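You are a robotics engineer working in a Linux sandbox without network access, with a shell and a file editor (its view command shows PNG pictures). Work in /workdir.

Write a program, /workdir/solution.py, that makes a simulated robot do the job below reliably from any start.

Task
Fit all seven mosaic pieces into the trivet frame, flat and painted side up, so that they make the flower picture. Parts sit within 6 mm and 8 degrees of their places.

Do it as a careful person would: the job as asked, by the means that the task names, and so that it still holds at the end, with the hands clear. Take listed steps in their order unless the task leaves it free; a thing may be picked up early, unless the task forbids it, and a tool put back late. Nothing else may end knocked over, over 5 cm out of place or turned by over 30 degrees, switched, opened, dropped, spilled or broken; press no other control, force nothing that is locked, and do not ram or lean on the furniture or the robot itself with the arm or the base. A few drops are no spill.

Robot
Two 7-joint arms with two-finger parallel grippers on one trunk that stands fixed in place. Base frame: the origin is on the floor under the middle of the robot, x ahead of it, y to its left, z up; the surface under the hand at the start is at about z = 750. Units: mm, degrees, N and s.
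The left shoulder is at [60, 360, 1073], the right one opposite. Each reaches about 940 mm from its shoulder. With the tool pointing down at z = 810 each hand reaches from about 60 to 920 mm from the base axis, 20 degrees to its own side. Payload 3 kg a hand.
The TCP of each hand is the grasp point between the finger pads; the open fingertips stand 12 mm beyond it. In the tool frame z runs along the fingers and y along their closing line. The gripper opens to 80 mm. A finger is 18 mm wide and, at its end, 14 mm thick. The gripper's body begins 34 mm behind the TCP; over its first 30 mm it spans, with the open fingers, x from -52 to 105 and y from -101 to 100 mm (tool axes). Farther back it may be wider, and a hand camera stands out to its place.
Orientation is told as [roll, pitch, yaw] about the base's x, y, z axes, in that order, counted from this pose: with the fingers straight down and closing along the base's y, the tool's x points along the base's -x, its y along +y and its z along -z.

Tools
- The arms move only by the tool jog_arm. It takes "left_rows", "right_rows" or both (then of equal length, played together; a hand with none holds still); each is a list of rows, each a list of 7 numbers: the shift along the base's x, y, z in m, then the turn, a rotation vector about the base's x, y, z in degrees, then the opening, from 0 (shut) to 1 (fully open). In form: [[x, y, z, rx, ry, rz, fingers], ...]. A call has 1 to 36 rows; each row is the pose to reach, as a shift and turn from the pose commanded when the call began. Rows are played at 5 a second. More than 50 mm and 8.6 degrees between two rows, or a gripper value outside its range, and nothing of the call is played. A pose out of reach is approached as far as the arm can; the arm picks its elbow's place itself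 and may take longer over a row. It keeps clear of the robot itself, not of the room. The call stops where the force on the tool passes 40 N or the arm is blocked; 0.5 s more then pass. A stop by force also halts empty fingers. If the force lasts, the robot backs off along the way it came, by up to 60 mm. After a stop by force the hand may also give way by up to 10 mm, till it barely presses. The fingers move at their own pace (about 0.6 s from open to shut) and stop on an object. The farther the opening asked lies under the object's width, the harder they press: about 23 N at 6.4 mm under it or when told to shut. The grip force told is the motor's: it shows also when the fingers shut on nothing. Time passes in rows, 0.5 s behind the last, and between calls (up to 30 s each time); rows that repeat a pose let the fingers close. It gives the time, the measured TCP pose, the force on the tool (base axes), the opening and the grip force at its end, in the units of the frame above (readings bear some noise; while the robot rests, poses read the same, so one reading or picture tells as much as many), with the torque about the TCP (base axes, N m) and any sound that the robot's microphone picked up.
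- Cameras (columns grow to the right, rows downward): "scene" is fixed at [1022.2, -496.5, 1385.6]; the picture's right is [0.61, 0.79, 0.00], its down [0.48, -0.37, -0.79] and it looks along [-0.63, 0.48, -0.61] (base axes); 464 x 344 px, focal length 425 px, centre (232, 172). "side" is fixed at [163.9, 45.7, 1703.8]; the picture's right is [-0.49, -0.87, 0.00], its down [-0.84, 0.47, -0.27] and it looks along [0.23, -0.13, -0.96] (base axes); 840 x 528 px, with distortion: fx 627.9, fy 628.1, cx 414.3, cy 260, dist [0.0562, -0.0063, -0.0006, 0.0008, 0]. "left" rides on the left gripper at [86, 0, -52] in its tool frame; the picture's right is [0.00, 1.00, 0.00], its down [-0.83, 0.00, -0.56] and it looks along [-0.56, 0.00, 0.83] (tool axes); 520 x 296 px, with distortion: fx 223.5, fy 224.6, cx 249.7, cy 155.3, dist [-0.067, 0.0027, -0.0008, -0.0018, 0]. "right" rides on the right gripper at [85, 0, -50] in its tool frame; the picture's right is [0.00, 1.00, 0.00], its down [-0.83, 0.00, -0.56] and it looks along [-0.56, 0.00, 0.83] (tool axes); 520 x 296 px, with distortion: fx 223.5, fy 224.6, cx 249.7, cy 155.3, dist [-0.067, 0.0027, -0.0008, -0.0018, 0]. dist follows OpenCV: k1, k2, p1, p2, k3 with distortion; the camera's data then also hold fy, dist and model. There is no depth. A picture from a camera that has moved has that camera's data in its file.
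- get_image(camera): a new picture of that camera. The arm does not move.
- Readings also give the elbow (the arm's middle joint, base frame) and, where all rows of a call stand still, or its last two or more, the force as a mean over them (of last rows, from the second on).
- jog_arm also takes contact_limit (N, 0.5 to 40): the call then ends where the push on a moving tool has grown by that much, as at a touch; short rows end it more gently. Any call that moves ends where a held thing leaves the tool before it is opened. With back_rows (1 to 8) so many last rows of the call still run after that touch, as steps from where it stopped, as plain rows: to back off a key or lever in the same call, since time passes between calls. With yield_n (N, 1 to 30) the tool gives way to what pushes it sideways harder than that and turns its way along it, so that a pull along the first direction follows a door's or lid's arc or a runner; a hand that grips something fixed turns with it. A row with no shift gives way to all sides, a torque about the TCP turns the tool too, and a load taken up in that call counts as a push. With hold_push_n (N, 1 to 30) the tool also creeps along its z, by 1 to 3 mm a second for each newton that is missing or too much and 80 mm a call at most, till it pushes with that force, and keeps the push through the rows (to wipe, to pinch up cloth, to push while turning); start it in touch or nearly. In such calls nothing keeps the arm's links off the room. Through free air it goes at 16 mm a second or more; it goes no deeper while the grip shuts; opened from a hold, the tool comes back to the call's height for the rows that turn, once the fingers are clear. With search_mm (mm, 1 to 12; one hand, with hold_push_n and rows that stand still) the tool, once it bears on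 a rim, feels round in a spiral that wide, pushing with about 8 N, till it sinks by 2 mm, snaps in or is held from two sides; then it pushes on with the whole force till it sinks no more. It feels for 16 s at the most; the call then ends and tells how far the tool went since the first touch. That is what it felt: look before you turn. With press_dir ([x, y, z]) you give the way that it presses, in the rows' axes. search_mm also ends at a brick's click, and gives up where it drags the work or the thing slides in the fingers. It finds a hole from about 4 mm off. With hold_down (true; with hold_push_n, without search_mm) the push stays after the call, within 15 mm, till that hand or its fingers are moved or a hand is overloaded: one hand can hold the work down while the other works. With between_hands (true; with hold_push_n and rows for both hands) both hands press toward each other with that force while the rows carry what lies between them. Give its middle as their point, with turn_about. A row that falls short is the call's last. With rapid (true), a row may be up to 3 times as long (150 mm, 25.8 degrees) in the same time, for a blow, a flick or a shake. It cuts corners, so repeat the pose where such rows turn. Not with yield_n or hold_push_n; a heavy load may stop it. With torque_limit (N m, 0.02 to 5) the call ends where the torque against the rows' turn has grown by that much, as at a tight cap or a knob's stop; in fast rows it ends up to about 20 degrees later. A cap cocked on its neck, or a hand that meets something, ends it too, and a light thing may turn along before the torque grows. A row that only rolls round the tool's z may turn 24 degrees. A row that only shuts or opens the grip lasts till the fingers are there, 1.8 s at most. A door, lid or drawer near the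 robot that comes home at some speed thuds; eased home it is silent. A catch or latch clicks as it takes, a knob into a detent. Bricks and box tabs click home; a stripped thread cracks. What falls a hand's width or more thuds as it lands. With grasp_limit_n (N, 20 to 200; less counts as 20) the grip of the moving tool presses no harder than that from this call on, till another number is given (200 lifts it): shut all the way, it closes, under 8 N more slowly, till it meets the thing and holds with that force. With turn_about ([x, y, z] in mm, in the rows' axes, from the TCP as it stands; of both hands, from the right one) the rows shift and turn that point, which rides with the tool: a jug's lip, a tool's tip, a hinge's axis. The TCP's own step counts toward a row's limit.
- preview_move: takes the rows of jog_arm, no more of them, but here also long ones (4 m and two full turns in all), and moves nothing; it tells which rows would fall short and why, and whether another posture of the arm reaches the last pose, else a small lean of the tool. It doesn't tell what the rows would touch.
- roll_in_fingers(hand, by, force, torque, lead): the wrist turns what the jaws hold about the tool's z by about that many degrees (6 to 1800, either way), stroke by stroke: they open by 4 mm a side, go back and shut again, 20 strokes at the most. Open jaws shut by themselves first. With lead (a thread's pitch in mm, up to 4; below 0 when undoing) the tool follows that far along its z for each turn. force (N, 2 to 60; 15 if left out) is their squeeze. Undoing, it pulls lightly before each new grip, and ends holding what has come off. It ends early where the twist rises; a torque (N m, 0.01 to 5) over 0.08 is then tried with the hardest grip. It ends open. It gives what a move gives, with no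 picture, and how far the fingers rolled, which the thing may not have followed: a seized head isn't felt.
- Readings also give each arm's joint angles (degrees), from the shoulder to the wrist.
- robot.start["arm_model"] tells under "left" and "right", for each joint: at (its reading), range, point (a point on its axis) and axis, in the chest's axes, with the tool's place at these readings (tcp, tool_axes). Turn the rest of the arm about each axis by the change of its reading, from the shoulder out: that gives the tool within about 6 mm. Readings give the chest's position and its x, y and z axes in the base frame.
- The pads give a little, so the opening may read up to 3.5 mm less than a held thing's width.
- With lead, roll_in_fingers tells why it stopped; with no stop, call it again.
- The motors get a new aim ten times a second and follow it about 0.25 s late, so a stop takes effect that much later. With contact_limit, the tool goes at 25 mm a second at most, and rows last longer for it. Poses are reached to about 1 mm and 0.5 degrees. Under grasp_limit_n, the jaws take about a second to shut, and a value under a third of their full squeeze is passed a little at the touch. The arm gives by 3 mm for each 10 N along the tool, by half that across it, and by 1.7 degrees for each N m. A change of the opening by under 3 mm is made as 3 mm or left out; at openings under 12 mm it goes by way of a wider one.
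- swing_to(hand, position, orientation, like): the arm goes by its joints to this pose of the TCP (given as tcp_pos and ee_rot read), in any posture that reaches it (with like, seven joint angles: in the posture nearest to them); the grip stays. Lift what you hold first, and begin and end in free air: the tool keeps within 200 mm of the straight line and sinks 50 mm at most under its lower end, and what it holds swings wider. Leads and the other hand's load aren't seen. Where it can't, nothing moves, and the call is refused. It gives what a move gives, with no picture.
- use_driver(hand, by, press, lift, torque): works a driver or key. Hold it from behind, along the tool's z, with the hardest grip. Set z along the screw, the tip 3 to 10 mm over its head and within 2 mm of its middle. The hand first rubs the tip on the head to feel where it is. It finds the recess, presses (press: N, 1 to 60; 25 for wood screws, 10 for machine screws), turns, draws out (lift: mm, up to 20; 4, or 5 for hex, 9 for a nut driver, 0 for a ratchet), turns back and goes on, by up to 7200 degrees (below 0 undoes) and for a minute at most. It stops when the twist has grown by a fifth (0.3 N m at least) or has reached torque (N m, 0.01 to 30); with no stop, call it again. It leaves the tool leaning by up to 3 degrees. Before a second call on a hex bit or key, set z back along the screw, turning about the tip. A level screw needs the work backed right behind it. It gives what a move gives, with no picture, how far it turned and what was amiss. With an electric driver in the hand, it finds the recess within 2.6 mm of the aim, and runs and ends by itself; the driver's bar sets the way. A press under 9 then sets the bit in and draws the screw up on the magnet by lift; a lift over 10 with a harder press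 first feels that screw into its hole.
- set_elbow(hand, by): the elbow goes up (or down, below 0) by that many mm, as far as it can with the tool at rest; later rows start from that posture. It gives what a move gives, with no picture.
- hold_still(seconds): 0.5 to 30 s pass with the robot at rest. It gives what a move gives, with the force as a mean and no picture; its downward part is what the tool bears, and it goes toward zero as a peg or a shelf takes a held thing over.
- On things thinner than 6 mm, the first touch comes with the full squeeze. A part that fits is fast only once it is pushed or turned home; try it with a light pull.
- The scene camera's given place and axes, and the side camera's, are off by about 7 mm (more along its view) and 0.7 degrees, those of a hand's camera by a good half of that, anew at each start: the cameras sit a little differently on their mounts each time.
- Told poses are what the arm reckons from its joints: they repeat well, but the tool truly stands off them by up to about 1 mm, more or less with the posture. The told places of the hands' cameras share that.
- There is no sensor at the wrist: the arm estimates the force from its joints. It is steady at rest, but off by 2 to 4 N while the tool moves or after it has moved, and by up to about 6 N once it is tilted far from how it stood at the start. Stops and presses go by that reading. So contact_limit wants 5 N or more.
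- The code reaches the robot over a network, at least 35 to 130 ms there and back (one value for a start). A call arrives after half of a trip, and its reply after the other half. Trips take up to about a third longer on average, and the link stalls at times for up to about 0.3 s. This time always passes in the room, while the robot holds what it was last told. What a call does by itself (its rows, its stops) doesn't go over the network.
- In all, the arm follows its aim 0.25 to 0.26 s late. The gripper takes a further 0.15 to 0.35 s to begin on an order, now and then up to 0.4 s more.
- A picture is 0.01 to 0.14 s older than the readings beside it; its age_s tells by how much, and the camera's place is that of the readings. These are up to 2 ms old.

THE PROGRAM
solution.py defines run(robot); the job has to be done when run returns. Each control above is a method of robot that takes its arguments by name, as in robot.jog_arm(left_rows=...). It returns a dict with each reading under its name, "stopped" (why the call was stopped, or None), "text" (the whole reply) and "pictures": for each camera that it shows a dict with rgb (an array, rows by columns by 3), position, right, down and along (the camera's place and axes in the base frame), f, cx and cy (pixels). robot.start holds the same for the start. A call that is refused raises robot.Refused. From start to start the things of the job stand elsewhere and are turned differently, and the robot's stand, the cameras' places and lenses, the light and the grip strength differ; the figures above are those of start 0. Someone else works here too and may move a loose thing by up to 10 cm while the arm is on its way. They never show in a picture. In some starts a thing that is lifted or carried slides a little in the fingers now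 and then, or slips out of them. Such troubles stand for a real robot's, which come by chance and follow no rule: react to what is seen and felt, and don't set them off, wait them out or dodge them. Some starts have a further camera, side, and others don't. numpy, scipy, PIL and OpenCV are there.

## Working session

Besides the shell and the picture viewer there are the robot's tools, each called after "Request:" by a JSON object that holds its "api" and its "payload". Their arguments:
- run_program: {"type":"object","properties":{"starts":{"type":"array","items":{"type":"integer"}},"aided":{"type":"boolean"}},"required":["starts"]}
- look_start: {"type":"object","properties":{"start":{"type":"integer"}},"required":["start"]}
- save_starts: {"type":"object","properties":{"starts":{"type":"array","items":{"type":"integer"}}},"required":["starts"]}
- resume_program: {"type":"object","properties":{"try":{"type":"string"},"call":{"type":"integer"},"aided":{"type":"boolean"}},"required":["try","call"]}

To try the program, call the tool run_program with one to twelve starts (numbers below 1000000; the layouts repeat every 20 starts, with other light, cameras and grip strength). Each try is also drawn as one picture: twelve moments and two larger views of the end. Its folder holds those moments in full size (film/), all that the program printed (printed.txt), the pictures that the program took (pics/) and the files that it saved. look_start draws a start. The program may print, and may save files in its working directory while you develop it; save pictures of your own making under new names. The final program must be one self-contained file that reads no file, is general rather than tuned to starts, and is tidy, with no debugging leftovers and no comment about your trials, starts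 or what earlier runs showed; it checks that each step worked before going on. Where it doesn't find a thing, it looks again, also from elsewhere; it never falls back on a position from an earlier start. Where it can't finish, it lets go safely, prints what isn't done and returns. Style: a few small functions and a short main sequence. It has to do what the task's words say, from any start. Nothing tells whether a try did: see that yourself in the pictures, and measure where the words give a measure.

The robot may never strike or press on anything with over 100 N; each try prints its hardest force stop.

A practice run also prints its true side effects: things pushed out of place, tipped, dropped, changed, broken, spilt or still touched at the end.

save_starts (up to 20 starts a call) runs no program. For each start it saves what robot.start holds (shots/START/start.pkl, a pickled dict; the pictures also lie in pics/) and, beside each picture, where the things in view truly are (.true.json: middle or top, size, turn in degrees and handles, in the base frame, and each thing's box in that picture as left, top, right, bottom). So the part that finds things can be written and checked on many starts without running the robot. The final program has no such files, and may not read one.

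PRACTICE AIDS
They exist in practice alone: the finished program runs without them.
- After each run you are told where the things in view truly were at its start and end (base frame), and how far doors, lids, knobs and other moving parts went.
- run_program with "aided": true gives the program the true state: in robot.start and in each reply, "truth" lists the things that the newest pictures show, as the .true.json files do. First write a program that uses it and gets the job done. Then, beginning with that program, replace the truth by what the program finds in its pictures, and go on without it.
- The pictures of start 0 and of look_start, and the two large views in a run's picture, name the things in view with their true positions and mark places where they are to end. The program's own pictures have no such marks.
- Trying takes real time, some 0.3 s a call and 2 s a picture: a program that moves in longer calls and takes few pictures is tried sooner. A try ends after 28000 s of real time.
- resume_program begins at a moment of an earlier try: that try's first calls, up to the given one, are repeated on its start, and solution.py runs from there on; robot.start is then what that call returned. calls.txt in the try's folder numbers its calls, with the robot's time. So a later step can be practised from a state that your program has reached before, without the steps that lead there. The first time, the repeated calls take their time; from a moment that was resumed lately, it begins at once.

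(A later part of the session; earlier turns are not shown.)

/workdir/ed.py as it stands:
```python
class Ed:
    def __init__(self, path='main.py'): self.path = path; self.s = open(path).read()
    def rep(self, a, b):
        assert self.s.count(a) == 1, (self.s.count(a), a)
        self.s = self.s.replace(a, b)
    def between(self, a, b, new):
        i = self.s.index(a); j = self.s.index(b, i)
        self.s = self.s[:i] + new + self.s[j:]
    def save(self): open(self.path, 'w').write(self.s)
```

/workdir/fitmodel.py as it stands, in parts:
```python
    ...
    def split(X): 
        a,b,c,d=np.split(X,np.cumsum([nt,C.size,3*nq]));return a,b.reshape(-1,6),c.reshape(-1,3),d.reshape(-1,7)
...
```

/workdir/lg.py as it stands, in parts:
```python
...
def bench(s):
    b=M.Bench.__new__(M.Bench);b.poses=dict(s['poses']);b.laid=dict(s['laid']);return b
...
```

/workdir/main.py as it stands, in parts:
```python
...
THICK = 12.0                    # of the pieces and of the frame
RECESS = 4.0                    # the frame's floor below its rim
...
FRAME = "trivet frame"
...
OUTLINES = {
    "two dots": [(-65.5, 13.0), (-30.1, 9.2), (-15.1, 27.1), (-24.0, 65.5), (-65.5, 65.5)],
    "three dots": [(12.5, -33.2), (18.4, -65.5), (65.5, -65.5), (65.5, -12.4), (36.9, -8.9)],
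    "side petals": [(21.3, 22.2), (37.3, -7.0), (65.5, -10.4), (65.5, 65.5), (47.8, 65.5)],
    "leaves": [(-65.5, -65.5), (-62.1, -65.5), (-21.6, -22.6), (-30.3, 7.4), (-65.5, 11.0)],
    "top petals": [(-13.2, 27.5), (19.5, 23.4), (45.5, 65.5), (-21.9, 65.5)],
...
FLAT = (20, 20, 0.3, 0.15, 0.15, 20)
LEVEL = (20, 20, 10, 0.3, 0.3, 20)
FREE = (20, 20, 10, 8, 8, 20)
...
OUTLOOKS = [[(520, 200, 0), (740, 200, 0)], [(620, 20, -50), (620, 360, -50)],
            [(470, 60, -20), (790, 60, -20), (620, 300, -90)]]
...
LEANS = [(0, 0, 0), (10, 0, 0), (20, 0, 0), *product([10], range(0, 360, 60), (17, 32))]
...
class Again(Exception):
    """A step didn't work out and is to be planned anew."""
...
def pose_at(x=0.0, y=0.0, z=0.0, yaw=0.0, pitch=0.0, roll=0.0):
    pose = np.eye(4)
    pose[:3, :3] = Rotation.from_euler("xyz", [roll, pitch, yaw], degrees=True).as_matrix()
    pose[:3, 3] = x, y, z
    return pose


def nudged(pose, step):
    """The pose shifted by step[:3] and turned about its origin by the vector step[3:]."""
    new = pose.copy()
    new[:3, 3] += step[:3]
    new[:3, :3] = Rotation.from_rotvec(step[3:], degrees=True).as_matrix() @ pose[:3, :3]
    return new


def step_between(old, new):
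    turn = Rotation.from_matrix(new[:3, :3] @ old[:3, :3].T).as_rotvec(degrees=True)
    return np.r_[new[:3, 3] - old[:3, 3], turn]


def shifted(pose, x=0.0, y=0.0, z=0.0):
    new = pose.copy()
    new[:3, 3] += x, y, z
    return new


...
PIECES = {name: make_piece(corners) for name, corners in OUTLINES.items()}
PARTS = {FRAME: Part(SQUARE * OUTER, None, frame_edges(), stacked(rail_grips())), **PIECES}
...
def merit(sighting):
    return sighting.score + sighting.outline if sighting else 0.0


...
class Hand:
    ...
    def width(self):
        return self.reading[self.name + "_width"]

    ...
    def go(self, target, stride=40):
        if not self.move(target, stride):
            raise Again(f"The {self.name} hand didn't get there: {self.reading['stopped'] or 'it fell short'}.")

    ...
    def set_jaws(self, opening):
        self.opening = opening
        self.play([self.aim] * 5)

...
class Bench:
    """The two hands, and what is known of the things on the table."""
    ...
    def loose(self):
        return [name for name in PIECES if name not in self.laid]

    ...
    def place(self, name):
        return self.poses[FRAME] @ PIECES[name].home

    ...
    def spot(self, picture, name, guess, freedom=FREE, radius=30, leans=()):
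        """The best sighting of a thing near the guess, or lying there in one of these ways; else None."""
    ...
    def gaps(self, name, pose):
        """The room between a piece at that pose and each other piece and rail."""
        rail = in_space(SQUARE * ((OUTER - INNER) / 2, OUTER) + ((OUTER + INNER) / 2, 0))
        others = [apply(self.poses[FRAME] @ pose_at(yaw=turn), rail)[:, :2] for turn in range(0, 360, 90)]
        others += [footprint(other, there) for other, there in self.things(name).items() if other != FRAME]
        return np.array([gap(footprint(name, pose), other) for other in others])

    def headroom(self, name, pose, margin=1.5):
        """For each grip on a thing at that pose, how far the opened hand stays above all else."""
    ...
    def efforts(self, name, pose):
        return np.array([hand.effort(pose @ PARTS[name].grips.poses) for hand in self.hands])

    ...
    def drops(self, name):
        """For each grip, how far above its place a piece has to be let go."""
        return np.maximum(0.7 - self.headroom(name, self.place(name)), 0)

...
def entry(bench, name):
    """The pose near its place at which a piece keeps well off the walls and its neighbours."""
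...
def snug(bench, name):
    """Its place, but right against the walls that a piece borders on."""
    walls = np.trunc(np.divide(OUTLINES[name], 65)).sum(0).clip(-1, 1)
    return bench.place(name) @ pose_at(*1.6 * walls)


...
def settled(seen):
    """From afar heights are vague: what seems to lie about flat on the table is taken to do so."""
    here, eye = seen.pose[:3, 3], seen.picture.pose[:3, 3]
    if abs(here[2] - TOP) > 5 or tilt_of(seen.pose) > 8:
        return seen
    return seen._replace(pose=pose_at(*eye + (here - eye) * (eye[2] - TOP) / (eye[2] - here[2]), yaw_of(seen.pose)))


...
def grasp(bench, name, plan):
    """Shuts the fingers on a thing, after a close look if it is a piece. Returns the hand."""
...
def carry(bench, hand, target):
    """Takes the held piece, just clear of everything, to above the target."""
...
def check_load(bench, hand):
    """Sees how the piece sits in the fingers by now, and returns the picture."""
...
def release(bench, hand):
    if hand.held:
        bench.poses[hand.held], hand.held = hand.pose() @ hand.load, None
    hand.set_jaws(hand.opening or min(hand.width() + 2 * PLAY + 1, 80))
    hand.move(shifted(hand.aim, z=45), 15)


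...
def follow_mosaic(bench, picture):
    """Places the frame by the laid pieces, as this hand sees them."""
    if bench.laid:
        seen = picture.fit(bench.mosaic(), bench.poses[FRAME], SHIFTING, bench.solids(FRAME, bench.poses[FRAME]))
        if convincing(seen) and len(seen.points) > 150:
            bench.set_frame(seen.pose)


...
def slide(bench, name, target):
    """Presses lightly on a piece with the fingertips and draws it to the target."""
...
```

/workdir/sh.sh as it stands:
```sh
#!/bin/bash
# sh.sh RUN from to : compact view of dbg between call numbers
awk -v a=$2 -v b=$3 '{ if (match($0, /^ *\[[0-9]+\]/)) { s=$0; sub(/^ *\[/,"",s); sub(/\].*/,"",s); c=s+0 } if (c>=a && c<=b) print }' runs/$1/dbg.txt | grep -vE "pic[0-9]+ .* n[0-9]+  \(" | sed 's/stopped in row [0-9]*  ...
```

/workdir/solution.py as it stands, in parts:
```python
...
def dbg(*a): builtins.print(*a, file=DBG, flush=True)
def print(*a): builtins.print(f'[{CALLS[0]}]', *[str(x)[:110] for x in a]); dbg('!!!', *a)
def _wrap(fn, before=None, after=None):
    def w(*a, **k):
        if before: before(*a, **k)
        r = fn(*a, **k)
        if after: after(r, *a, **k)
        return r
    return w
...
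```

View /workdir/v/a.png

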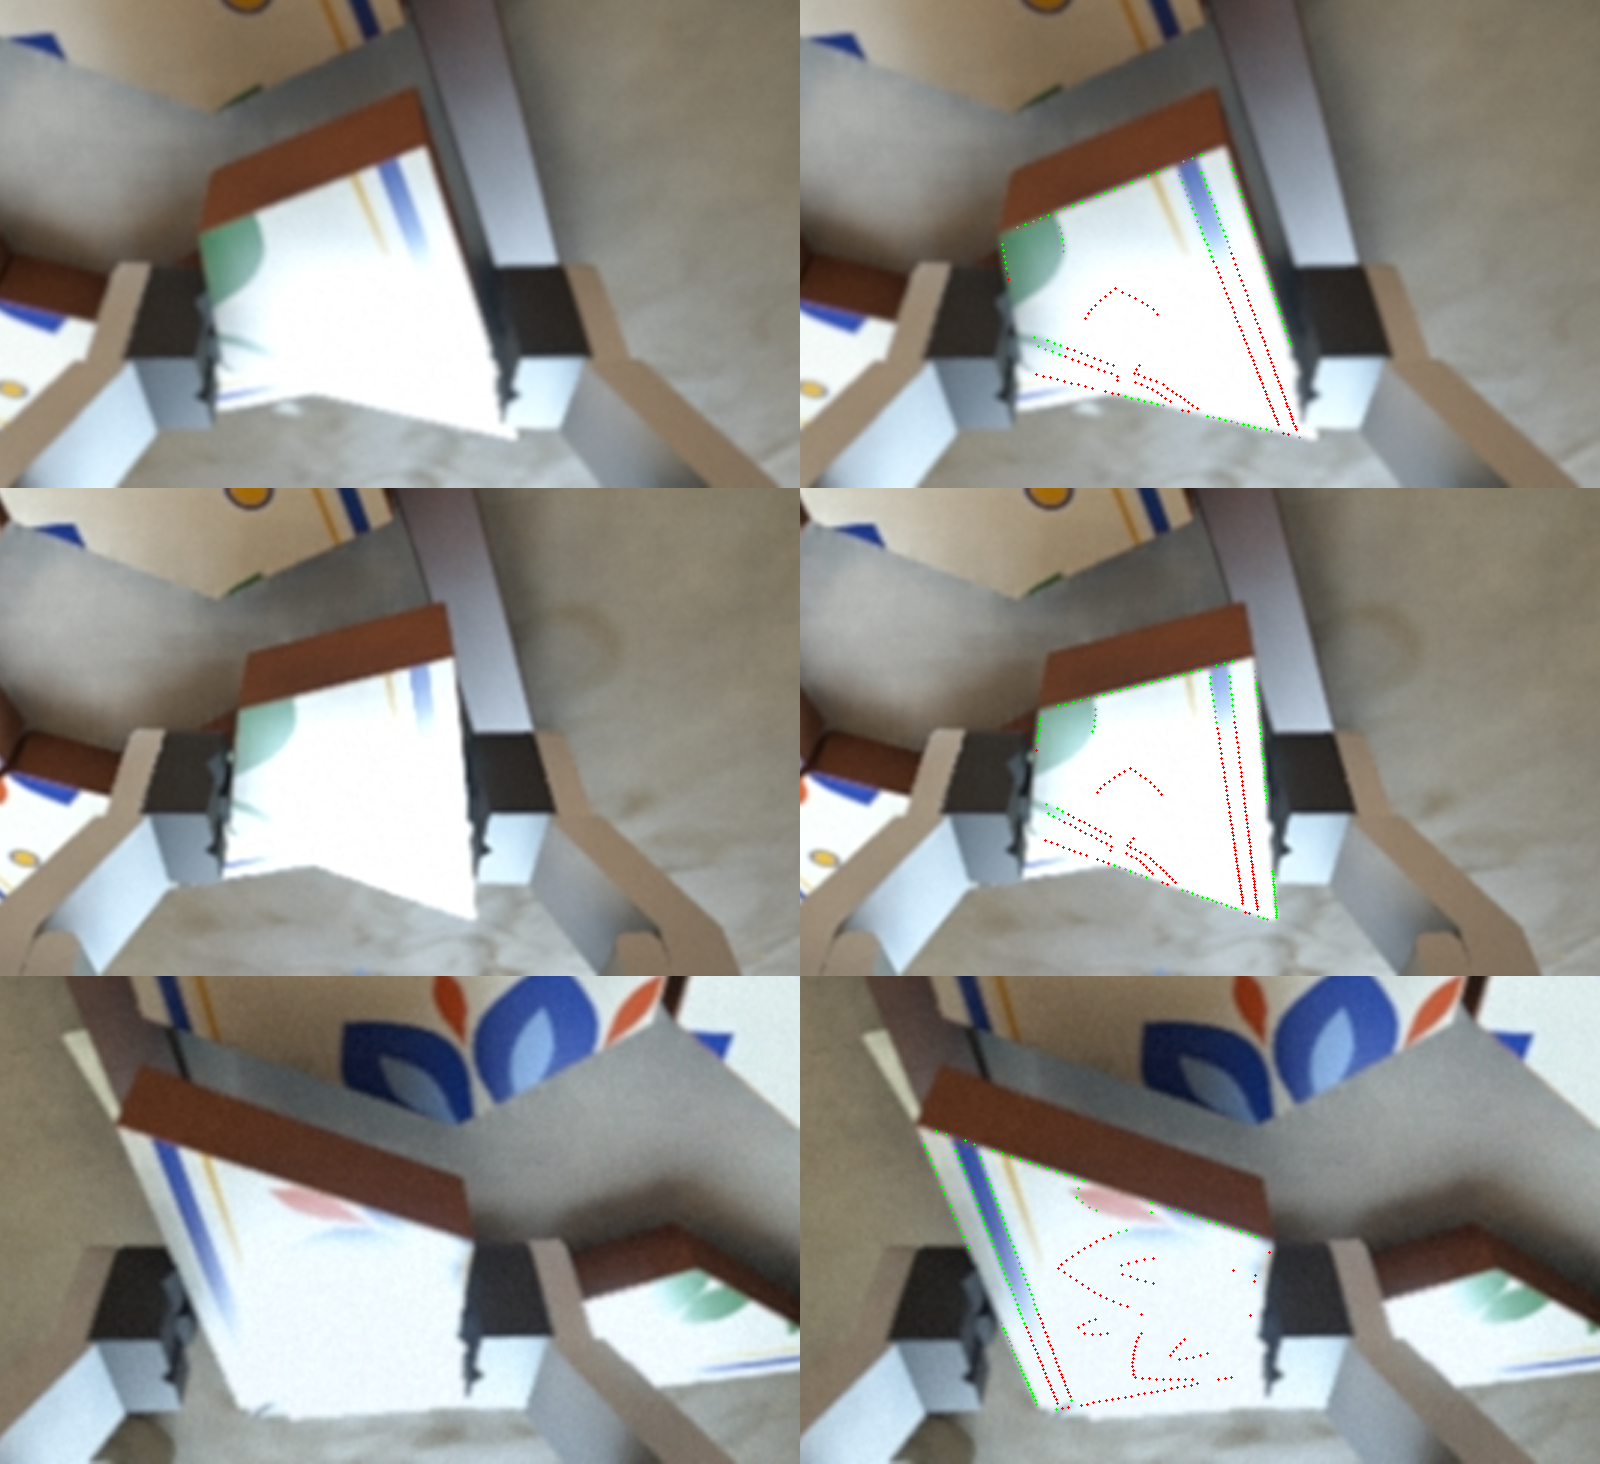

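```bash
cd /workdir && cat > e21.py <<'EOF'
from ed import Ed
e = Ed()
e.rep('''def convincing(sighting):
    """Glare can wash the paint out, so the outline alone may be enough."""
    return sighting is not None and (sighting.score > 0.68 or sighting.outline > 0.8)''',
'''def convincing(sighting, outline=0.8):
    """Glare can wash the paint out, so the outline alone may be enough."""
    return sighting is not None and (sighting.score > 0.68 or sighting.outline > outline)''')
e.rep('''"""The best sighting of a thing near the guess, or lying there in one of these ways; else None."""''',
      '''"""What looks most like a thing near the guess, or like it lying there in one of these ways."""''')
e.rep('''        return seen if merit(seen) > 1.15 else None''', '''        return seen''')
e.rep('''            seen = bench.spot(picture, FRAME, middle, FLAT, 240)
            if convincing(seen) and len(seen.points) > 180:
                yield FRAME, seen
            for name in bench.loose():
                leans = LEANS if turn >= len(OUTLOOKS) and name not in bench.poses else ()
                if convincing(seen := bench.spot(picture, name, middle, FREE, 240, leans)):
                    yield name, settled(seen)
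''', '''            for name in [FRAME, *bench.loose()]:
                leans = LEANS if turn >= len(OUTLOOKS) and name not in [FRAME, *bench.poses] else ()
                seen = bench.spot(picture, name, middle, FLAT if name == FRAME else FREE, 240, leans)
                if convincing(seen) and len(seen.points) > 180:
                    yield name, settled(seen)
''')
e.rep('''        if picture and (seen := bench.spot(picture, name, pose, LEVEL)):''', '''        if picture and convincing(seen := bench.spot(picture, name, pose, LEVEL)):''')
e.rep('''        if seen := bench.spot(picture, hand.held, hand.pose() @ hand.load):''', '''        if convincing(seen := bench.spot(picture, hand.held, hand.pose() @ hand.load), outline=0.7):''')
e.rep('''        """The room between a piece at that pose and each other piece and rail."""''', '''        """The room between a piece at that pose and the four rails, then each other piece."""''')
e.rep('''        costs = self.efforts(name, pose) + PARTS[name].grips.costs + self.doubts[name]
''', '''        tight = self.headroom(name, pose, 4) < 0.3
        costs = self.efforts(name, pose) + PARTS[name].grips.costs + self.doubts[name] + 6 * tight
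''')
e.between('def entry(bench, name):', 'def snug(', '''def entry(bench, name, wall_slack, piece_slack):
    """The pose near its place at which a piece keeps off walls and neighbours, but for their slack."""
    def pose(step):
        return bench.place(name) @ pose_at(*step[:2], 0, step[2])

    def risks(step):
        walls, pieces = np.split(bench.gaps(name, pose(step)), [4])
        return np.r_[np.exp(-np.r_[walls + wall_slack, pieces + piece_slack] / 2), step * (0.1, 0.1, 0.3)]
    return pose(least_squares(risks, np.zeros(3), bounds=(-2.5, 2.5)).x)


''')
e.between('def lay(bench, name, plan):', 'def slide(', '''def lower(bench, hand, drop):
    """Feels the held piece down past its neighbours, then past the rim. Tells whether it went in."""
    def ease(pose, height):
        return hand.ease(shifted(pose, z=max(height, drop or height)) @ inv(hand.load)) < 1.5
    among, within = entry(bench, hand.held, 2, 0), entry(bench, hand.held, 0, 1.5)
    hand.go(shifted(among, z=THICK + 3) @ inv(hand.load), 5)
    if not (ease(among, RECESS + 2) and ease(within, RECESS + 2) and ease(within, 1.5)):
        return False
    if drop < 2.5:
        ease(snug(bench, hand.held), 1.5)
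        ease(snug(bench, hand.held), -0.7)
    return True


def lay(bench, name, plan):
    """Brings a piece into its place and lets go."""
    hand, drop = grasp(bench, name, plan), bench.drops(name)[plan.grip]
    for _ in range(2):
        carry(bench, hand, bench.place(name))
        follow_mosaic(bench, check_load(bench, hand))
        if lower(bench, hand, drop):
            return release(bench, hand)
    raise Again(f"The {name} doesn't go in.")


''')
e.rep('max(height, drop or height)', 'max(height, drop) if drop else height')
e.save()
d = Ed('debug.txt')
d.rep("entry = _wrap(entry, None, lambda r, b, n: dbg('    entry', step_between(PIECES[n].home, inv(b.poses[FRAME]) @ r), 'gap', b.gaps(n, r).min().round(1)))",
      "entry = _wrap(entry, None, lambda r, b, n, *a: dbg('    entry', step_between(PIECES[n].home, inv(b.poses[FRAME]) @ r)[[0, 1, 5]], 'gap', b.gaps(n, r)[:4].min().round(1), b.gaps(n, r)[4:].min().round(1)))")
d.rep("    if r: dbg(", "    if merit(r) > 1.15 or (r and not far): dbg(")
d.save()
EOF
python e21.py && cat main.py debug.txt > solution.py && python - <<'EOF'
import main as M, numpy as np
np.set_printoptions(suppress=True,precision=2)
b=M.Bench.__new__(M.Bench); b.poses={M.FRAME:M.pose_at(0,0,762)}; b.laid={}
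for n in M.PIECES:
    b.poses[n]=M.pose_at(500,0,762)
    for sl in ((0,0),(2,0),(0,1.5)):
        r=M.entry(b,n,*sl); g=b.gaps(n,r)
        print(n,sl,M.step_between(b.place(n),r)[[0,1,5]],g[:4].min().round(1),g[4:].min().round(1) if len(g)>4 else '')
    del b.poses[n]
    walls=np.trunc(np.divide(M.OUTLINES[n],65)).sum(0).clip(-1,1)
    b.laid[n]=M.PIECES[n].home@M.pose_at(*0.7*walls)
EOF
```

```text
two dots (0, 0) [ 2.15 -2.15 -0.  ] 3.2 
two dots (2, 0) [ 0.95 -0.95  0.  ] 2.0 
two dots (0, 1.5) [ 2.15 -2.15 -0.  ] 3.2 
three dots (0, 0) [-2.15  2.15 -0.  ] 3.2 58.1
three dots (2, 0) [-0.95  0.95  0.  ] 2.0 59.7
three dots (0, 1.5) [-2.15  2.15 -0.  ] 3.2 58.1
side petals (0, 0) [-1.69 -0.64 -0.  ] 1.6 1.7
side petals (2, 0) [-0.67  0.26 -0.  ] 0.7 2.7
side petals (0, 1.5) [-1.83 -1.23  0.  ] 2.2 1.1
leaves (0, 0) [ 2.    0.59 -0.22] 1.6 1.7
leaves (2, 0) [ 0.81 -0.28 -0.08] 0.7 2.7
leaves (0, 1.5) [ 2.04  1.24 -0.03] 2.2 1.0
top petals (0, 0) [-0.2  -1.09  0.15] 2.0 1.9
top petals (2, 0) [-0.02  0.18  0.15] 0.7 2.4
top petals (0, 1.5) [-0.23 -1.55  0.  ] 2.6 1.6
stem (0, 0) [0.03 0.28 0.  ] 1.3 1.8
stem (2, 0) [-0.03 -0.59  0.  ] 0.4 2.4
stem (0, 1.5) [0.42 1.51 0.  ] 2.5 1.3
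flower centre (0, 0) [ 0.24 -0.18 -0.23] 31.2 2.7
flower centre (2, 0) [ 0.24 -0.18 -0.23] 31.2 2.7
flower centre (0, 1.5) [ 0.18 -0.12 -0.05] 31.2 2.6
```

```bash
cd /workdir && cat > inject.txt <<'EOF'

# ======== injected drops (development only)
RNG = [None]; DROPS = [0]
_carry = carry
def carry(bench, hand, target):
    if RNG[0] is None: RNG[0] = np.random.default_rng(int(abs(hand.robot.start['left_tcp_pos'][0] * 10)) + SEED)
    rng = RNG[0]
    into = norm((target - bench.poses[FRAME])[:2, 3]) < 70
    if into and DROPS[0] < 3 and len(bench.laid) >= 2 * DROPS[0] + 1 and rng.random() < 0.7:
        DROPS[0] += 1
        share = rng.choice([3, 6, 12, 25, 45, 70]) / max(norm((target - bench.poses[hand.held])[:2, 3]), 70)
        step = step_between(target, bench.poses[hand.held])
        where = nudged(target, np.r_[share * step[:2], 0, 0, 0, share * step[5]])
        _carry(bench, hand, where)
        print('INJECT', hand.held, (where - target)[:2, 3], round(share * step[5]))
        hand.set_jaws(min(hand.width() + 10, 80)); hand.go(shifted(hand.aim, z=25)); hand.set_jaws(0)
        hand.aim = shifted(hand.aim, z=-0.01)
        raise Again('injected drop')
    _carry(bench, hand, target)
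SEED = 0
EOF
cat main.py debug.txt inject.txt > solution.py && python -c "import solution"
```

```text
(no output)
```

Request:
{"api": "run_program", "payload": {"starts": [6,7,8,9,10,11,12,17,18,19], "aided": true}}

```text
start 6: the program ran to its end; ended at 556 s after 315 calls; force stops 0; side effects: none; picture: runs/020_start6/film.png
truly, at the start (base frame, mm): trivet frame middle [692.0, 21.0, 756.0], turned -170.0 degrees; mosaic piece middle [595.0, -353.0, 756.0], turned 95.0 degrees; mosaic piece middle [545.0, 40.0, 756.0], turned 18.0 degrees; mosaic piece middle [683.0, 247.0, 756.0], turned -140.0 degrees; mosaic piece middle [684.0, 160.0, 756.0], turned -91.0 degrees; mosaic piece middle [565.0, 197.0, 756.0], turned -162.0 degrees; mosaic piece middle [704.0, -225.0, 756.0], turned 57.0 degrees; mosaic piece middle [560.0, -193.0, 756.0], turned 130.0 degrees; new tea light middle [842.0, 165.0, 761.0], turned -90.0 degrees; new tea light middle [830.0, 110.0, 761.0], turned -90.0 degrees; candle snuffer middle [948.0, 211.0, 759.0], turned -90.0 degrees; amber candle holder middle [900.0, 50.0, 767.0], turned -90.0 degrees
truly, at the end (base frame, mm): trivet frame middle [692.0, 24.0, 756.0], turned -169.0 degrees; mosaic piece middle [690.0, 20.0, 764.0], turned -79.0 degrees; mosaic piece middle [722.0, 70.0, 764.0], turned -79.0 degrees; mosaic piece middle [739.0, 20.0, 764.0], turned -79.0 degrees; mosaic piece middle [728.0, -14.0, 764.0], turned -79.0 degrees; mosaic piece middle [663.0, -22.0, 764.0], turned -79.0 degrees; mosaic piece middle [644.0, 37.0, 764.0], turned -79.0 degrees; mosaic piece middle [657.0, 62.0, 764.0], turned -79.0 degrees
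truly, parts that move: lighter trigger slides from 0 (shut) to 8 (open) mm: -0 at the start, -0 to -0 on the way, -0 at the end; pink booklet cover turns from 0 (shut) to 178 (open) degrees: -0 at the start, -0 to -0 on the way, -0 at the end
[74] INJECT three dots [-4.9 10.9] -4
[77] injected drop
[145] INJECT leaves [ -9.1 -23.3] -13
[148] injected drop
[231] INJECT stem [ 16.3 -41.9] 24
[234] injected drop
[279] The right hand didn't get there: stopped in row 4 (right hand): the held thing left the tool; the commanded po
[315] The mosaic is complete.
[315] real 720 cpu 67 pictures 79

start 7: the program ran to its end; ended at 480 s after 258 calls; force stops 0; side effects: none; picture: runs/020_start7/film.png
truly, at the start (base frame, mm): trivet frame middle [779.0, 43.0, 756.0], turned -97.0 degrees; mosaic piece middle [640.0, 43.0, 756.0], turned -173.0 degrees; mosaic piece middle [757.0, -123.0, 756.0], turned -157.0 degrees; mosaic piece middle [816.0, 299.0, 756.0], turned -32.0 degrees; mosaic piece middle [826.0, 203.0, 756.0], turned -130.0 degrees; mosaic piece middle [705.0, 270.0, 756.0], turned -98.0 degrees; mosaic piece middle [831.0, -236.0, 756.0], turned -26.0 degrees; mosaic piece middle [725.0, -220.0, 756.0], turned -41.0 degrees; new tea light middle [930.0, 160.0, 761.0], turned -90.0 degrees; new tea light middle [942.0, 215.0, 761.0], turned -90.0 degrees
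truly, at the end (base frame, mm): trivet frame middle [745.0, 64.0, 756.0], turned -96.0 degrees; mosaic piece middle [741.0, 61.0, 764.0], turned -96.0 degrees; mosaic piece middle [786.0, 100.0, 764.0], turned -96.0 degrees; mosaic piece middle [786.0, 47.0, 764.0], turned -96.0 degrees; mosaic piece middle [768.0, 17.0, 764.0], turned -96.0 degrees; mosaic piece middle [703.0, 28.0, 764.0], turned -96.0 degrees; mosaic piece middle [703.0, 89.0, 764.0], turned -95.0 degrees; mosaic piece middle [722.0, 110.0, 764.0], turned -96.0 degrees
truly, parts that move: lighter trigger slides from 0 (shut) to 8 (open) mm: -0 at the start, -0 to -0 on the way, -0 at the end; pink booklet cover turns from 0 (shut) to 178 (open) degrees: -0 at the start, -0 to -0 on the way, -0 at the end
[94] INJECT three dots [ 0.5 45. ] 0
[97] injected drop
[187] INJECT top petals [0.3 3. ] 1
[190] injected drop
[214] INJECT stem [ 2.3 -5.5] 1
[217] injected drop
[258] The mosaic is complete.
[258] real 580 cpu 58 pictures 62

start 8: the program ran to its end; ended at 522 s after 295 calls; force stops 0; side effects: none; picture: runs/020_start8/film.png
truly, at the start (base frame, mm): trivet frame middle [664.0, 126.0, 756.0], turned -94.0 degrees; mosaic piece middle [521.0, 11.0, 756.0], turned -87.0 degrees; mosaic piece middle [553.0, -108.0, 756.0], turned 11.0 degrees; mosaic piece middle [559.0, 374.0, 756.0], turned -68.0 degrees; mosaic piece middle [592.0, 286.0, 756.0], turned 95.0 degrees; mosaic piece middle [681.0, 369.0, 756.0], turned 110.0 degrees; mosaic piece middle [666.0, -95.0, 756.0], turned -19.0 degrees; mosaic piece middle [487.0, 172.0, 756.0], turned 36.0 degrees; new tea light middle [780.0, 260.0, 761.0], turned -90.0 degrees; new tea light middle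 [792.0, 315.0, 761.0], turned -90.0 degrees; amber candle holder middle [850.0, 200.0, 767.0], turned -90.0 degrees; candle snuffer middle [898.0, 361.0, 759.0], turned -90.0 degrees; lid middle [955.0, -90.0, 969.0], turned -50.0 degrees; pink booklet cover middle [837.0, -260.0, 753.0], turned to -0.0 degrees (shut 0.0, open 178.0); pink booklet middle [837.0, -259.0, 751.0], turned -98.0 degrees
truly, at the end (base frame, mm): trivet frame middle [669.0, 127.0, 756.0], turned -95.0 degrees; mosaic piece middle [665.0, 124.0, 764.0], turned -94.0 degrees; mosaic piece middle [710.0, 164.0, 764.0], turned -95.0 degrees; mosaic piece middle [712.0, 112.0, 764.0], turned -95.0 degrees; mosaic piece middle [693.0, 83.0, 764.0], turned -95.0 degrees; mosaic piece middle [629.0, 92.0, 764.0], turned -95.0 degrees; mosaic piece middle [626.0, 152.0, 764.0], turned -95.0 degrees; mosaic piece middle [645.0, 173.0, 764.0], turned -95.0 degrees
truly, parts that move: pink booklet cover turns from 0 (shut) to 178 (open) degrees: -0 at the start, -0 to -0 on the way, -0 at the end; lighter trigger slides from 0 (shut) to 8 (open) mm: -0 at the start, -0 to -0 on the way, -0 at the end
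[75] INJECT three dots [ 9.2 44. ] -24
[78] injected drop
[147] INJECT leaves [-25.   -0.4] 19
[150] injected drop
[220] The right hand didn't get there: stopped in row 4 (right hand): the held thing left the tool; the commanded po
[240] The stem isn't seen where it was expected.
[295] The mosaic is complete.
[295] real 651 cpu 68 pictures 76

start 9: the program ran to its end; ended at 574 s after 321 calls; force stops 0; side effects: none; picture: runs/020_start9/film.png
truly, at the start (base frame, mm): trivet frame middle [819.0, -85.0, 756.0], turned 106.0 degrees; mosaic piece middle [670.0, -340.0, 756.0], turned 113.0 degrees; mosaic piece middle [666.0, -215.0, 756.0], turned 0.0 degrees; mosaic piece middle [684.0, 186.0, 756.0], turned -7.0 degrees; mosaic piece middle [617.0, 92.0, 756.0], turned 168.0 degrees; mosaic piece middle [693.0, 79.0, 756.0], turned 171.0 degrees; mosaic piece middle [775.0, -309.0, 756.0], turned 89.0 degrees; mosaic piece middle [646.0, -94.0, 756.0], turned -140.0 degrees
truly, at the end (base frame, mm): trivet frame middle [776.0, -96.0, 756.0], turned 106.0 degrees; mosaic piece middle [774.0, -101.0, 764.0], turned -74.0 degrees; mosaic piece middle [800.0, -47.0, 764.0], turned -74.0 degrees; mosaic piece middle [821.0, -95.0, 764.0], turned -73.0 degrees; mosaic piece middle [814.0, -130.0, 764.0], turned -74.0 degrees; mosaic piece middle [750.0, -144.0, 764.0], turned -74.0 degrees; mosaic piece middle [727.0, -89.0, 764.0], turned -74.0 degrees; mosaic piece middle [737.0, -61.0, 764.0], turned -74.0 degrees
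truly, parts that move: pink booklet cover turns from 0 (shut) to 178 (open) degrees: -0 at the start, -0 to -0 on the way, -0 at the end; lighter trigger slides from 0 (shut) to 8 (open) mm: -0 at the start, -0 to -0 on the way, -0 at the end
[105] INJECT side petals [-16.6  18.7] -10
[108] injected drop
[129] SLIDE side petals (797.7,-112.2,776.5 yaw -85.4 tilt 15.2) [-36.4  21. ]
[141] SLIDE side petals (771.1,-98.1,769.7 yaw -90.4 tilt 0.0) [-8.5  8.5]
[158] The fingers didn't get a proper hold of the side petals.
[228] INJECT top petals [-1.4  2.7] 1
[231] injected drop
[256] INJECT stem [  6.3 -24.2] 19
[259] injected drop
[321] The mosaic is complete.
[321] real 731 cpu 73 pictures 81

start 10: the program ran to its end; ended at 744 s after 447 calls; force stops 0; side effects: none; picture: runs/020_start10/film.png
truly, at the start (base frame, mm): trivet frame middle [748.0, -9.0, 756.0], turned 13.0 degrees; mosaic piece middle [583.0, 2.0, 756.0], turned -20.0 degrees; mosaic piece middle [752.0, 169.0, 756.0], turned -55.0 degrees; mosaic piece middle [762.0, 295.0, 756.0], turned 65.0 degrees; mosaic piece middle [654.0, 158.0, 756.0], turned 9.0 degrees; mosaic piece middle [675.0, 263.0, 756.0], turned -168.0 degrees; mosaic piece middle [647.0, -179.0, 756.0], turned -97.0 degrees; mosaic piece middle [599.0, -350.0, 756.0], turned -84.0 degrees; new tea light middle [892.0, 215.0, 761.0], turned -90.0 degrees; new tea light middle [880.0, 160.0, 761.0], turned -90.0 degrees; candle snuffer middle [998.0, 261.0, 759.0], turned -90.0 degrees
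truly, at the end (base frame, mm): trivet frame middle [718.0, -15.0, 756.0], turned 17.0 degrees; mosaic piece middle [716.0, -19.0, 764.0], turned -72.0 degrees; mosaic piece middle [743.0, 33.0, 764.0], turned -73.0 degrees; mosaic piece middle [764.0, -14.0, 764.0], turned -74.0 degrees; mosaic piece middle [756.0, -49.0, 764.0], turned -73.0 degrees; mosaic piece middle [694.0, -63.0, 764.0], turned -73.0 degrees; mosaic piece middle [670.0, -6.0, 764.0], turned -74.0 degrees; mosaic piece middle [680.0, 19.0, 764.0], turned -73.0 degrees
truly, parts that move: lighter trigger slides from 0 (shut) to 8 (open) mm: -0 at the start, -0 to -0 on the way, -0 at the end; pink booklet cover turns from 0 (shut) to 178 (open) degrees: -0 at the start, -0 to -0 on the way, -0 at the end
[148] INJECT leaves [-15.7 -68.2] -2
[151] injected drop
[179] INJECT leaves [-11.5 -38.3] 4
[182] injected drop
[385] INJECT stem [ -3.6 -24.7] -4
[388] injected drop
[447] The mosaic is complete.
[447] real 862 cpu 74 pictures 103

start 11: the program ran to its end; ended at 553 s after 309 calls; force stops 0; side effects: none; picture: runs/020_start11/film.png
truly, at the start (base frame, mm): trivet frame middle [707.0, -23.0, 756.0], turned -4.0 degrees; mosaic piece middle [536.0, -136.0, 756.0], turned -158.0 degrees; mosaic piece middle [593.0, -358.0, 756.0], turned 142.0 degrees; mosaic piece middle [687.0, 141.0, 756.0], turned -149.0 degrees; mosaic piece middle [549.0, -36.0, 756.0], turned -77.0 degrees; mosaic piece middle [578.0, 136.0, 756.0], turned 26.0 degrees; mosaic piece middle [717.0, -313.0, 756.0], turned 129.0 degrees; mosaic piece middle [635.0, -209.0, 756.0], turned -17.0 degrees
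truly, at the end (base frame, mm): trivet frame middle [706.0, -22.0, 756.0], turned -4.0 degrees; mosaic piece middle [703.0, -25.0, 764.0], turned -94.0 degrees; mosaic piece middle [746.0, 16.0, 764.0], turned -94.0 degrees; mosaic piece middle [750.0, -37.0, 764.0], turned -94.0 degrees; mosaic piece middle [731.0, -68.0, 764.0], turned -94.0 degrees; mosaic piece middle [666.0, -58.0, 764.0], turned -94.0 degrees; mosaic piece middle [665.0, 2.0, 764.0], turned -95.0 degrees; mosaic piece middle [681.0, 23.0, 764.0], turned -94.0 degrees
truly, parts that move: lighter trigger slides from 0 (shut) to 8 (open) mm: -0 at the start, -0 to -0 on the way, -0 at the end; pink booklet cover turns from 0 (shut) to 178 (open) degrees: -0 at the start, -0 to -0 on the way, -0 at the end
[7] The left hand didn't feel a piece where it was seen.
[104] INJECT three dots [0.4 0.3] -1
[107] injected drop
[152] The right hand didn't get there: stopped in row 8 (right hand): the held thing left the tool; the commanded po
[176] INJECT leaves [-1.4 -5.8] 1
[179] injected drop
[271] INJECT flower centre [-2.5 -1.7] -1
[274] injected drop
[309] The mosaic is complete.
[309] real 715 cpu 76 pictures 78

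start 12: the program ran to its end; ended at 536 s after 303 calls; force stops 0; side effects: none; picture: runs/020_start12/film.png
truly, at the start (base frame, mm): trivet frame middle [606.0, -47.0, 756.0], turned -76.0 degrees; mosaic piece middle [594.0, -354.0, 756.0], turned 166.0 degrees; mosaic piece middle [731.0, -189.0, 756.0], turned -113.0 degrees; mosaic piece middle [654.0, 191.0, 756.0], turned -168.0 degrees; mosaic piece middle [538.0, 210.0, 756.0], turned -6.0 degrees; mosaic piece middle [680.0, 106.0, 756.0], turned 143.0 degrees; mosaic piece middle [719.0, -327.0, 756.0], turned 46.0 degrees; mosaic piece middle [560.0, -227.0, 756.0], turned -68.0 degrees; new tea light middle [830.0, 60.0, 761.0], turned -90.0 degrees; new tea light middle [842.0, 115.0, 761.0], turned -90.0 degrees; amber candle holder middle [900.0, 0.0, 767.0], turned -90.0 degrees; candle snuffer middle [948.0, 161.0, 759.0], turned -90.0 degrees
truly, at the end (base frame, mm): trivet frame middle [604.0, -47.0, 756.0], turned -75.0 degrees; mosaic piece middle [603.0, -51.0, 764.0], turned -75.0 degrees; mosaic piece middle [631.0, 2.0, 764.0], turned -75.0 degrees; mosaic piece middle [651.0, -47.0, 764.0], turned -75.0 degrees; mosaic piece middle [642.0, -82.0, 764.0], turned -75.0 degrees; mosaic piece middle [578.0, -94.0, 764.0], turned -75.0 degrees; mosaic piece middle [557.0, -36.0, 764.0], turned -76.0 degrees; mosaic piece middle [567.0, -11.0, 764.0], turned -76.0 degrees
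truly, parts that move: lighter trigger slides from 0 (shut) to 8 (open) mm: -0 at the start, -0 to -0 on the way, -0 at the end; pink booklet cover turns from 0 (shut) to 178 (open) degrees: -0 at the start, -0 to -0 on the way, -0 at the end
[79] INJECT three dots [2.7 5.4] -4
[82] injected drop
[154] INJECT leaves [ -2.9 -69.9] 3
[157] injected drop
[243] INJECT flower centre [ -0.3 -12. ] -5
[246] injected drop
[289] The left hand didn't get there: it fell short.
[303] The mosaic is complete.
[303] real 660 cpu 84 pictures 79

start 17: the program ran to its end; ended at 470 s after 264 calls; force stops 0; side effects: none; picture: runs/020_start17/film.png
truly, at the start (base frame, mm): trivet frame middle [634.0, 118.0, 756.0], turned -84.0 degrees; mosaic piece middle [579.0, -266.0, 756.0], turned -126.0 degrees; mosaic piece middle [603.0, -103.0, 756.0], turned 99.0 degrees; mosaic piece middle [492.0, 104.0, 756.0], turned 81.0 degrees; mosaic piece middle [501.0, -155.0, 756.0], turned 82.0 degrees; mosaic piece middle [560.0, 287.0, 756.0], turned -114.0 degrees; mosaic piece middle [680.0, -237.0, 756.0], turned -103.0 degrees; mosaic piece middle [509.0, -54.0, 756.0], turned 147.0 degrees; new tea light middle [780.0, 160.0, 761.0], turned -90.0 degrees; new tea light middle [792.0, 215.0, 761.0], turned -90.0 degrees; amber candle holder middle [850.0, 100.0, 767.0], turned -90.0 degrees; candle snuffer middle [898.0, 261.0, 759.0], turned -90.0 degrees
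truly, at the end (base frame, mm): trivet frame middle [632.0, 120.0, 756.0], turned -84.0 degrees; mosaic piece middle [629.0, 117.0, 764.0], turned -84.0 degrees; mosaic piece middle [665.0, 164.0, 764.0], turned -85.0 degrees; mosaic piece middle [677.0, 114.0, 764.0], turned -85.0 degrees; mosaic piece middle [664.0, 80.0, 764.0], turned -84.0 degrees; mosaic piece middle [599.0, 78.0, 764.0], turned -84.0 degrees; mosaic piece middle [585.0, 137.0, 764.0], turned -84.0 degrees; mosaic piece middle [600.0, 161.0, 764.0], turned -84.0 degrees
truly, parts that move: lighter trigger slides from 0 (shut) to 8 (open) mm: -0 at the start, -0 to -0 on the way, -0 at the end; pink booklet cover turns from 0 (shut) to 178 (open) degrees: -0 at the start, -0 to -0 on the way, -0 at the end
[74] INJECT three dots [-0.6  2.9] 0
[77] injected drop
[146] INJECT leaves [ -4.8 -11. ] -6
[149] injected drop
[189] The left hand didn't get there: it fell short.
[264] The mosaic is complete.
[264] real 608 cpu 62 pictures 65

start 18: the program ran to its end; ended at 467 s after 264 calls; force stops 0; side effects: none; picture: runs/020_start18/film.png
truly, at the start (base frame, mm): trivet frame middle [696.0, 167.0, 756.0], turned 101.0 degrees; mosaic piece middle [691.0, -94.0, 756.0], turned -111.0 degrees; mosaic piece middle [589.0, -13.0, 756.0], turned 128.0 degrees; mosaic piece middle [699.0, 355.0, 756.0], turned 51.0 degrees; mosaic piece middle [515.0, 241.0, 756.0], turned 19.0 degrees; mosaic piece middle [605.0, 326.0, 756.0], turned -36.0 degrees; mosaic piece middle [712.0, -278.0, 756.0], turned -41.0 degrees; mosaic piece middle [573.0, -201.0, 756.0], turned -137.0 degrees
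truly, at the end (base frame, mm): trivet frame middle [697.0, 170.0, 756.0], turned 101.0 degrees; mosaic piece middle [695.0, 165.0, 764.0], turned -79.0 degrees; mosaic piece middle [726.0, 218.0, 764.0], turned -79.0 degrees; mosaic piece middle [744.0, 168.0, 764.0], turned -78.0 degrees; mosaic piece middle [734.0, 133.0, 764.0], turned -79.0 degrees; mosaic piece middle [669.0, 124.0, 764.0], turned -79.0 degrees; mosaic piece middle [649.0, 181.0, 764.0], turned -79.0 degrees; mosaic piece middle [662.0, 208.0, 764.0], turned -78.0 degrees
truly, parts that move: lighter trigger slides from 0 (shut) to 8 (open) mm: -0 at the start, -0 to -0 on the way, -0 at the end; pink booklet cover turns from 0 (shut) to 178 (open) degrees: -0 at the start, -0 to -0 on the way, -0 at the end
[96] INJECT side petals [-5.3  2.8] 2
[99] injected drop
[146] INJECT leaves [-0.6 -2.9] 0
[149] injected drop
[241] INJECT flower centre [-0. -3.] 0
[244] injected drop
[264] The mosaic is complete.
[264] real 582 cpu 57 pictures 63

start 19: the program ran to its end; ended at 579 s after 324 calls; force stops 0; side effects: none; picture: runs/020_start19/film.png
truly, at the start (base frame, mm): trivet frame middle [627.0, 0.0, 756.0], turned -98.0 degrees; mosaic piece middle [500.0, -235.0, 756.0], turned -169.0 degrees; mosaic piece middle [602.0, -183.0, 756.0], turned 161.0 degrees; mosaic piece middle [476.0, 248.0, 756.0], turned 35.0 degrees; mosaic piece middle [578.0, 193.0, 756.0], turned 123.0 degrees; mosaic piece middle [487.0, 99.0, 756.0], turned -104.0 degrees; mosaic piece middle [610.0, -312.0, 756.0], turned 79.0 degrees; mosaic piece middle [486.0, -82.0, 756.0], turned 21.0 degrees; new tea light middle [792.0, 165.0, 761.0], turned -90.0 degrees; new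 tea light middle [780.0, 110.0, 761.0], turned -90.0 degrees; lid middle [955.0, -240.0, 969.0], turned -50.0 degrees; pink booklet cover middle [837.0, -410.0, 753.0], turned to -0.0 degrees (shut 0.0, open 178.0); pink booklet middle [837.0, -409.0, 751.0], turned -98.0 degrees; candle snuffer middle [898.0, 211.0, 759.0], turned -90.0 degrees; amber candle holder middle [850.0, 50.0, 767.0], turned -90.0 degrees; water bottle middle [955.0, -240.0, 862.0], turned -50.0 degrees
truly, at the end (base frame, mm): trivet frame middle [629.0, -1.0, 756.0], turned -97.0 degrees; mosaic piece middle [624.0, -6.0, 764.0], turned -98.0 degrees; mosaic piece middle [671.0, 34.0, 764.0], turned -97.0 degrees; mosaic piece middle [672.0, -18.0, 764.0], turned -97.0 degrees; mosaic piece middle [651.0, -48.0, 764.0], turned -97.0 degrees; mosaic piece middle [586.0, -35.0, 764.0], turned -97.0 degrees; mosaic piece middle [587.0, 26.0, 764.0], turned -97.0 degrees; mosaic piece middle [608.0, 44.0, 764.0], turned -97.0 degrees
truly, parts that move: pink booklet cover turns from 0 (shut) to 178 (open) degrees: -0 at the start, -0 to -0 on the way, -0 at the end; lighter trigger slides from 0 (shut) to 8 (open) mm: -0 at the start, -0 to -0 on the way, -0 at the end
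[77] INJECT three dots [-7.3  9.6] 0
[80] injected drop
[147] INJECT leaves [-51.2 -47.8] 46
[150] injected drop
[240] The right hand didn't get there: stopped in row 11 (right hand): the held thing left the tool; the commanded p
[262] INJECT stem [  3.8 -24.7] -13
[265] injected drop
[324] The mosaic is complete.
[324] real 739 cpu 69 pictures 79
```

```bash
cd /workdir && ./sh.sh 020_start10 182 385 | grep -vE "ease|entry|follow|width|enclose|^    (trivet|two|three|side|leaves|top|stem|flower)" | grep -vE "pic[0-9]+ .* (1.00|0.9[0-9])/" | cut -c1-160 | head -120
```

```text
[195] SURVEY 
[195] EXAMINE leaves
    -> (680.1,-11.3,772.5 yaw -70.3 tilt 4.7) NOT SEATED [-13.6 -37.2   2.5  -1.1   4.6   2.7]
[197] EXAMINE top petals
    -> (757.3,293.2,762.5 yaw 65.5 tilt 1.3) NOT SEATED [-18.7 301.5  -7.5  -0.1   1.7 138.5]
    LAID side [-0.3  0.1  1.1] three[ 0.3 -0.8 -0.2] two d[-0.2  0.4 -0.3] strays ['leaves']
[202] t=356.9 GRASP leaves left cost 30.1 w 40.9 grip (-0.0,16.7,6.5 yaw 106.2 tilt 0.0) to place
[218] EXAMINE leaves
    -> (690.6,24.1,769.7 yaw -72.8 tilt 0.8) seated [ 0.9 -2.1 -0.3 -0.6 -0.5  0.1]
    pic54 trivet frame  0.85/0.80 n814 [-0.4  0.2 -0.5 -0.5 -0.4  0.4] (723.6,-13.4,761.5 yaw -72.6 tilt 0.6)
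    pic55 trivet frame  0.80/0.79 n744 [-0.3 -0.1 -0.6 -0.2  0.3  0.4] (723.7,-13.7,761.4 yaw -72.6 tilt 0.4)
    pic56 trivet frame  0.77/0.76 n807 [-0.4  0.2 -0.5 -0.4  0.1  0.3] (723.6,-13.4,761.5 yaw -72.6 tilt 0.4)
    pic57 trivet frame  0.79/0.78 n823 [-0.2 -0.6 -0.2 -0.4 -0.1 -1.3] (723.8,-14.2,761.8 yaw -74.2 tilt 0.5)
    LAID side [-0.4 -0.   1.1] three[ 0.2 -0.8 -0.3] strays ['two dots', 'leaves']
[231] t=402.2 GRASP two dots left cost 16.3 w 63.3 grip (-2.6,2.2,6.5 yaw 50.0 tilt 0.0) to (677.8,105.8,762.0 yaw -90.0 tilt 0.0)
[244] EXAMINE leaves
    -> (690.1,24.0,769.4 yaw -73.1 tilt 1.4) seated [ 1.  -2.3 -0.6 -0.8  1.2 -0.6]
    LAID side [-0.5 -0.2  1.2] three[ 0.2 -0.8 -0.1] strays ['leaves']
[248] t=430.5 GRASP leaves right cost 15.4 w 43.9 grip (4.6,0.0,6.5 yaw 90.0 tilt 0.0) to (757.8,-134.2,762.0 yaw -60.0 tilt 0.0)
    [258] stop: touch [-0.   0.1  1.9 -0.1 -0.2 -0.2] [1.5, -0.3, 0.5] w 42.9
    LAID side [-0.4 -0.1  1.3] three[ 0.2 -0.9 -0.2] strays []
[263] t=456.5 GRASP trivet frame left cost 0.0 w 12.5 grip (-72.8,0.0,9.3 yaw 90.0 tilt 0.0) to place
    LAID side [-0.5 -0.3  1.2] three[ 0.2 -0.9 -0.2] strays []
[273] t=475.2 GRASP two dots left cost 1.9 w 63.3 grip (-2.6,2.2,6.5 yaw 50.0 tilt 0.0) to place
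[289] EXAMINE two dots
    -> (746.4,32.4,770.1 yaw -72.7 tilt 0.7) seated [-0.1  1.1  0.1 -0.5  0.4 -0. ]
    LAID side [-0.5 -0.4  1.3] three[ 0.2 -0.9 -0.2] strays ['two dots']
[293] t=502.7 GRASP two dots left cost 2.4 w 63.3 grip (-2.6,2.2,6.5 yaw 50.0 tilt 0.0) to place
    pic73 two dots      0.88/0.85 n284 [ 0.4  0.9  0.5  0.1 -0.6  0. ] (745.4,36.1,790.8 yaw -72.6 tilt 0.4)
    [307] stop: touch [-0.4 -0.   0.8 -0.2  0.   0. ] [0.8, 0.8, -0.4] w 62.4
[309] EXAMINE two dots
    -> (745.8,30.5,770.1 yaw -73.0 tilt 0.8) seated [-0.8 -2.1  0.1 -0.6  0.5 -0.2]
    LAID side [-0.4 -0.3  1.4] three[ 0.2 -0.9 -0. ] strays ['two dots']
[313] t=530.7 GRASP two dots left cost 2.6 w 63.3 grip (-2.6,2.2,6.5 yaw 50.0 tilt 0.0) to place
[329] EXAMINE two dots
    -> (747.3,33.7,770.0 yaw -72.7 tilt 0.5) seated [ 0.   1.3 -0.  -0.5  0.3  0.1]
    LAID two d[1.1 0.5 0.3] side [-0.4 -0.3  1.3] three[ 0.2 -0.9 -0.1] strays []
[333] t=559.1 GRASP leaves right cost 0.4 w 43.9 grip (4.6,0.0,6.5 yaw 90.0 tilt 0.0) to place
[351] EXAMINE leaves
    -> (685.0,24.6,771.1 yaw -72.8 tilt 0.8) seated [-2.3  0.8  1.1  0.3  0.7  0.1]
    LAID leave[-0.5 -0.3  0.8] two d[1.1 0.5 0.2] side [-0.5 -0.3  1.3] three[ 0.2 -0.8 -0.1] strays []
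[355] t=593.0 GRASP top petals left cost 9.4 w 41.2 grip (-4.2,-1.6,6.5 yaw -7.1 tilt 0.0) to place
    pic84 top petals    0.84/0.89 n256 [ 0.3  0.2 -0.1  1.6 -0.1  0.4] (757.6,293.5,762.4 yaw 65.9 tilt 0.4)
[372] EXAMINE top petals
    -> (767.5,-8.9,770.0 yaw -73.6 tilt 1.4) seated [ 0.3  1.   0.   1.3  0.6 -0.1]
    LAID top p[-0.2  0.2 -1. ] leave[-0.4 -0.2  0.9] two d[0.8 0.5 0.3] side [-0.1 -0.5  0.2] three[ 0.1 -0.5  0.1] strays []
[376] t=625.8 GRASP stem right cost 8.3 w 43.0 grip (0.5,1.4,6.5 yaw 161.3 tilt 0.0) to place
!!! INJECT stem [ -3.6 -24.7] -4
!!! injected drop
```

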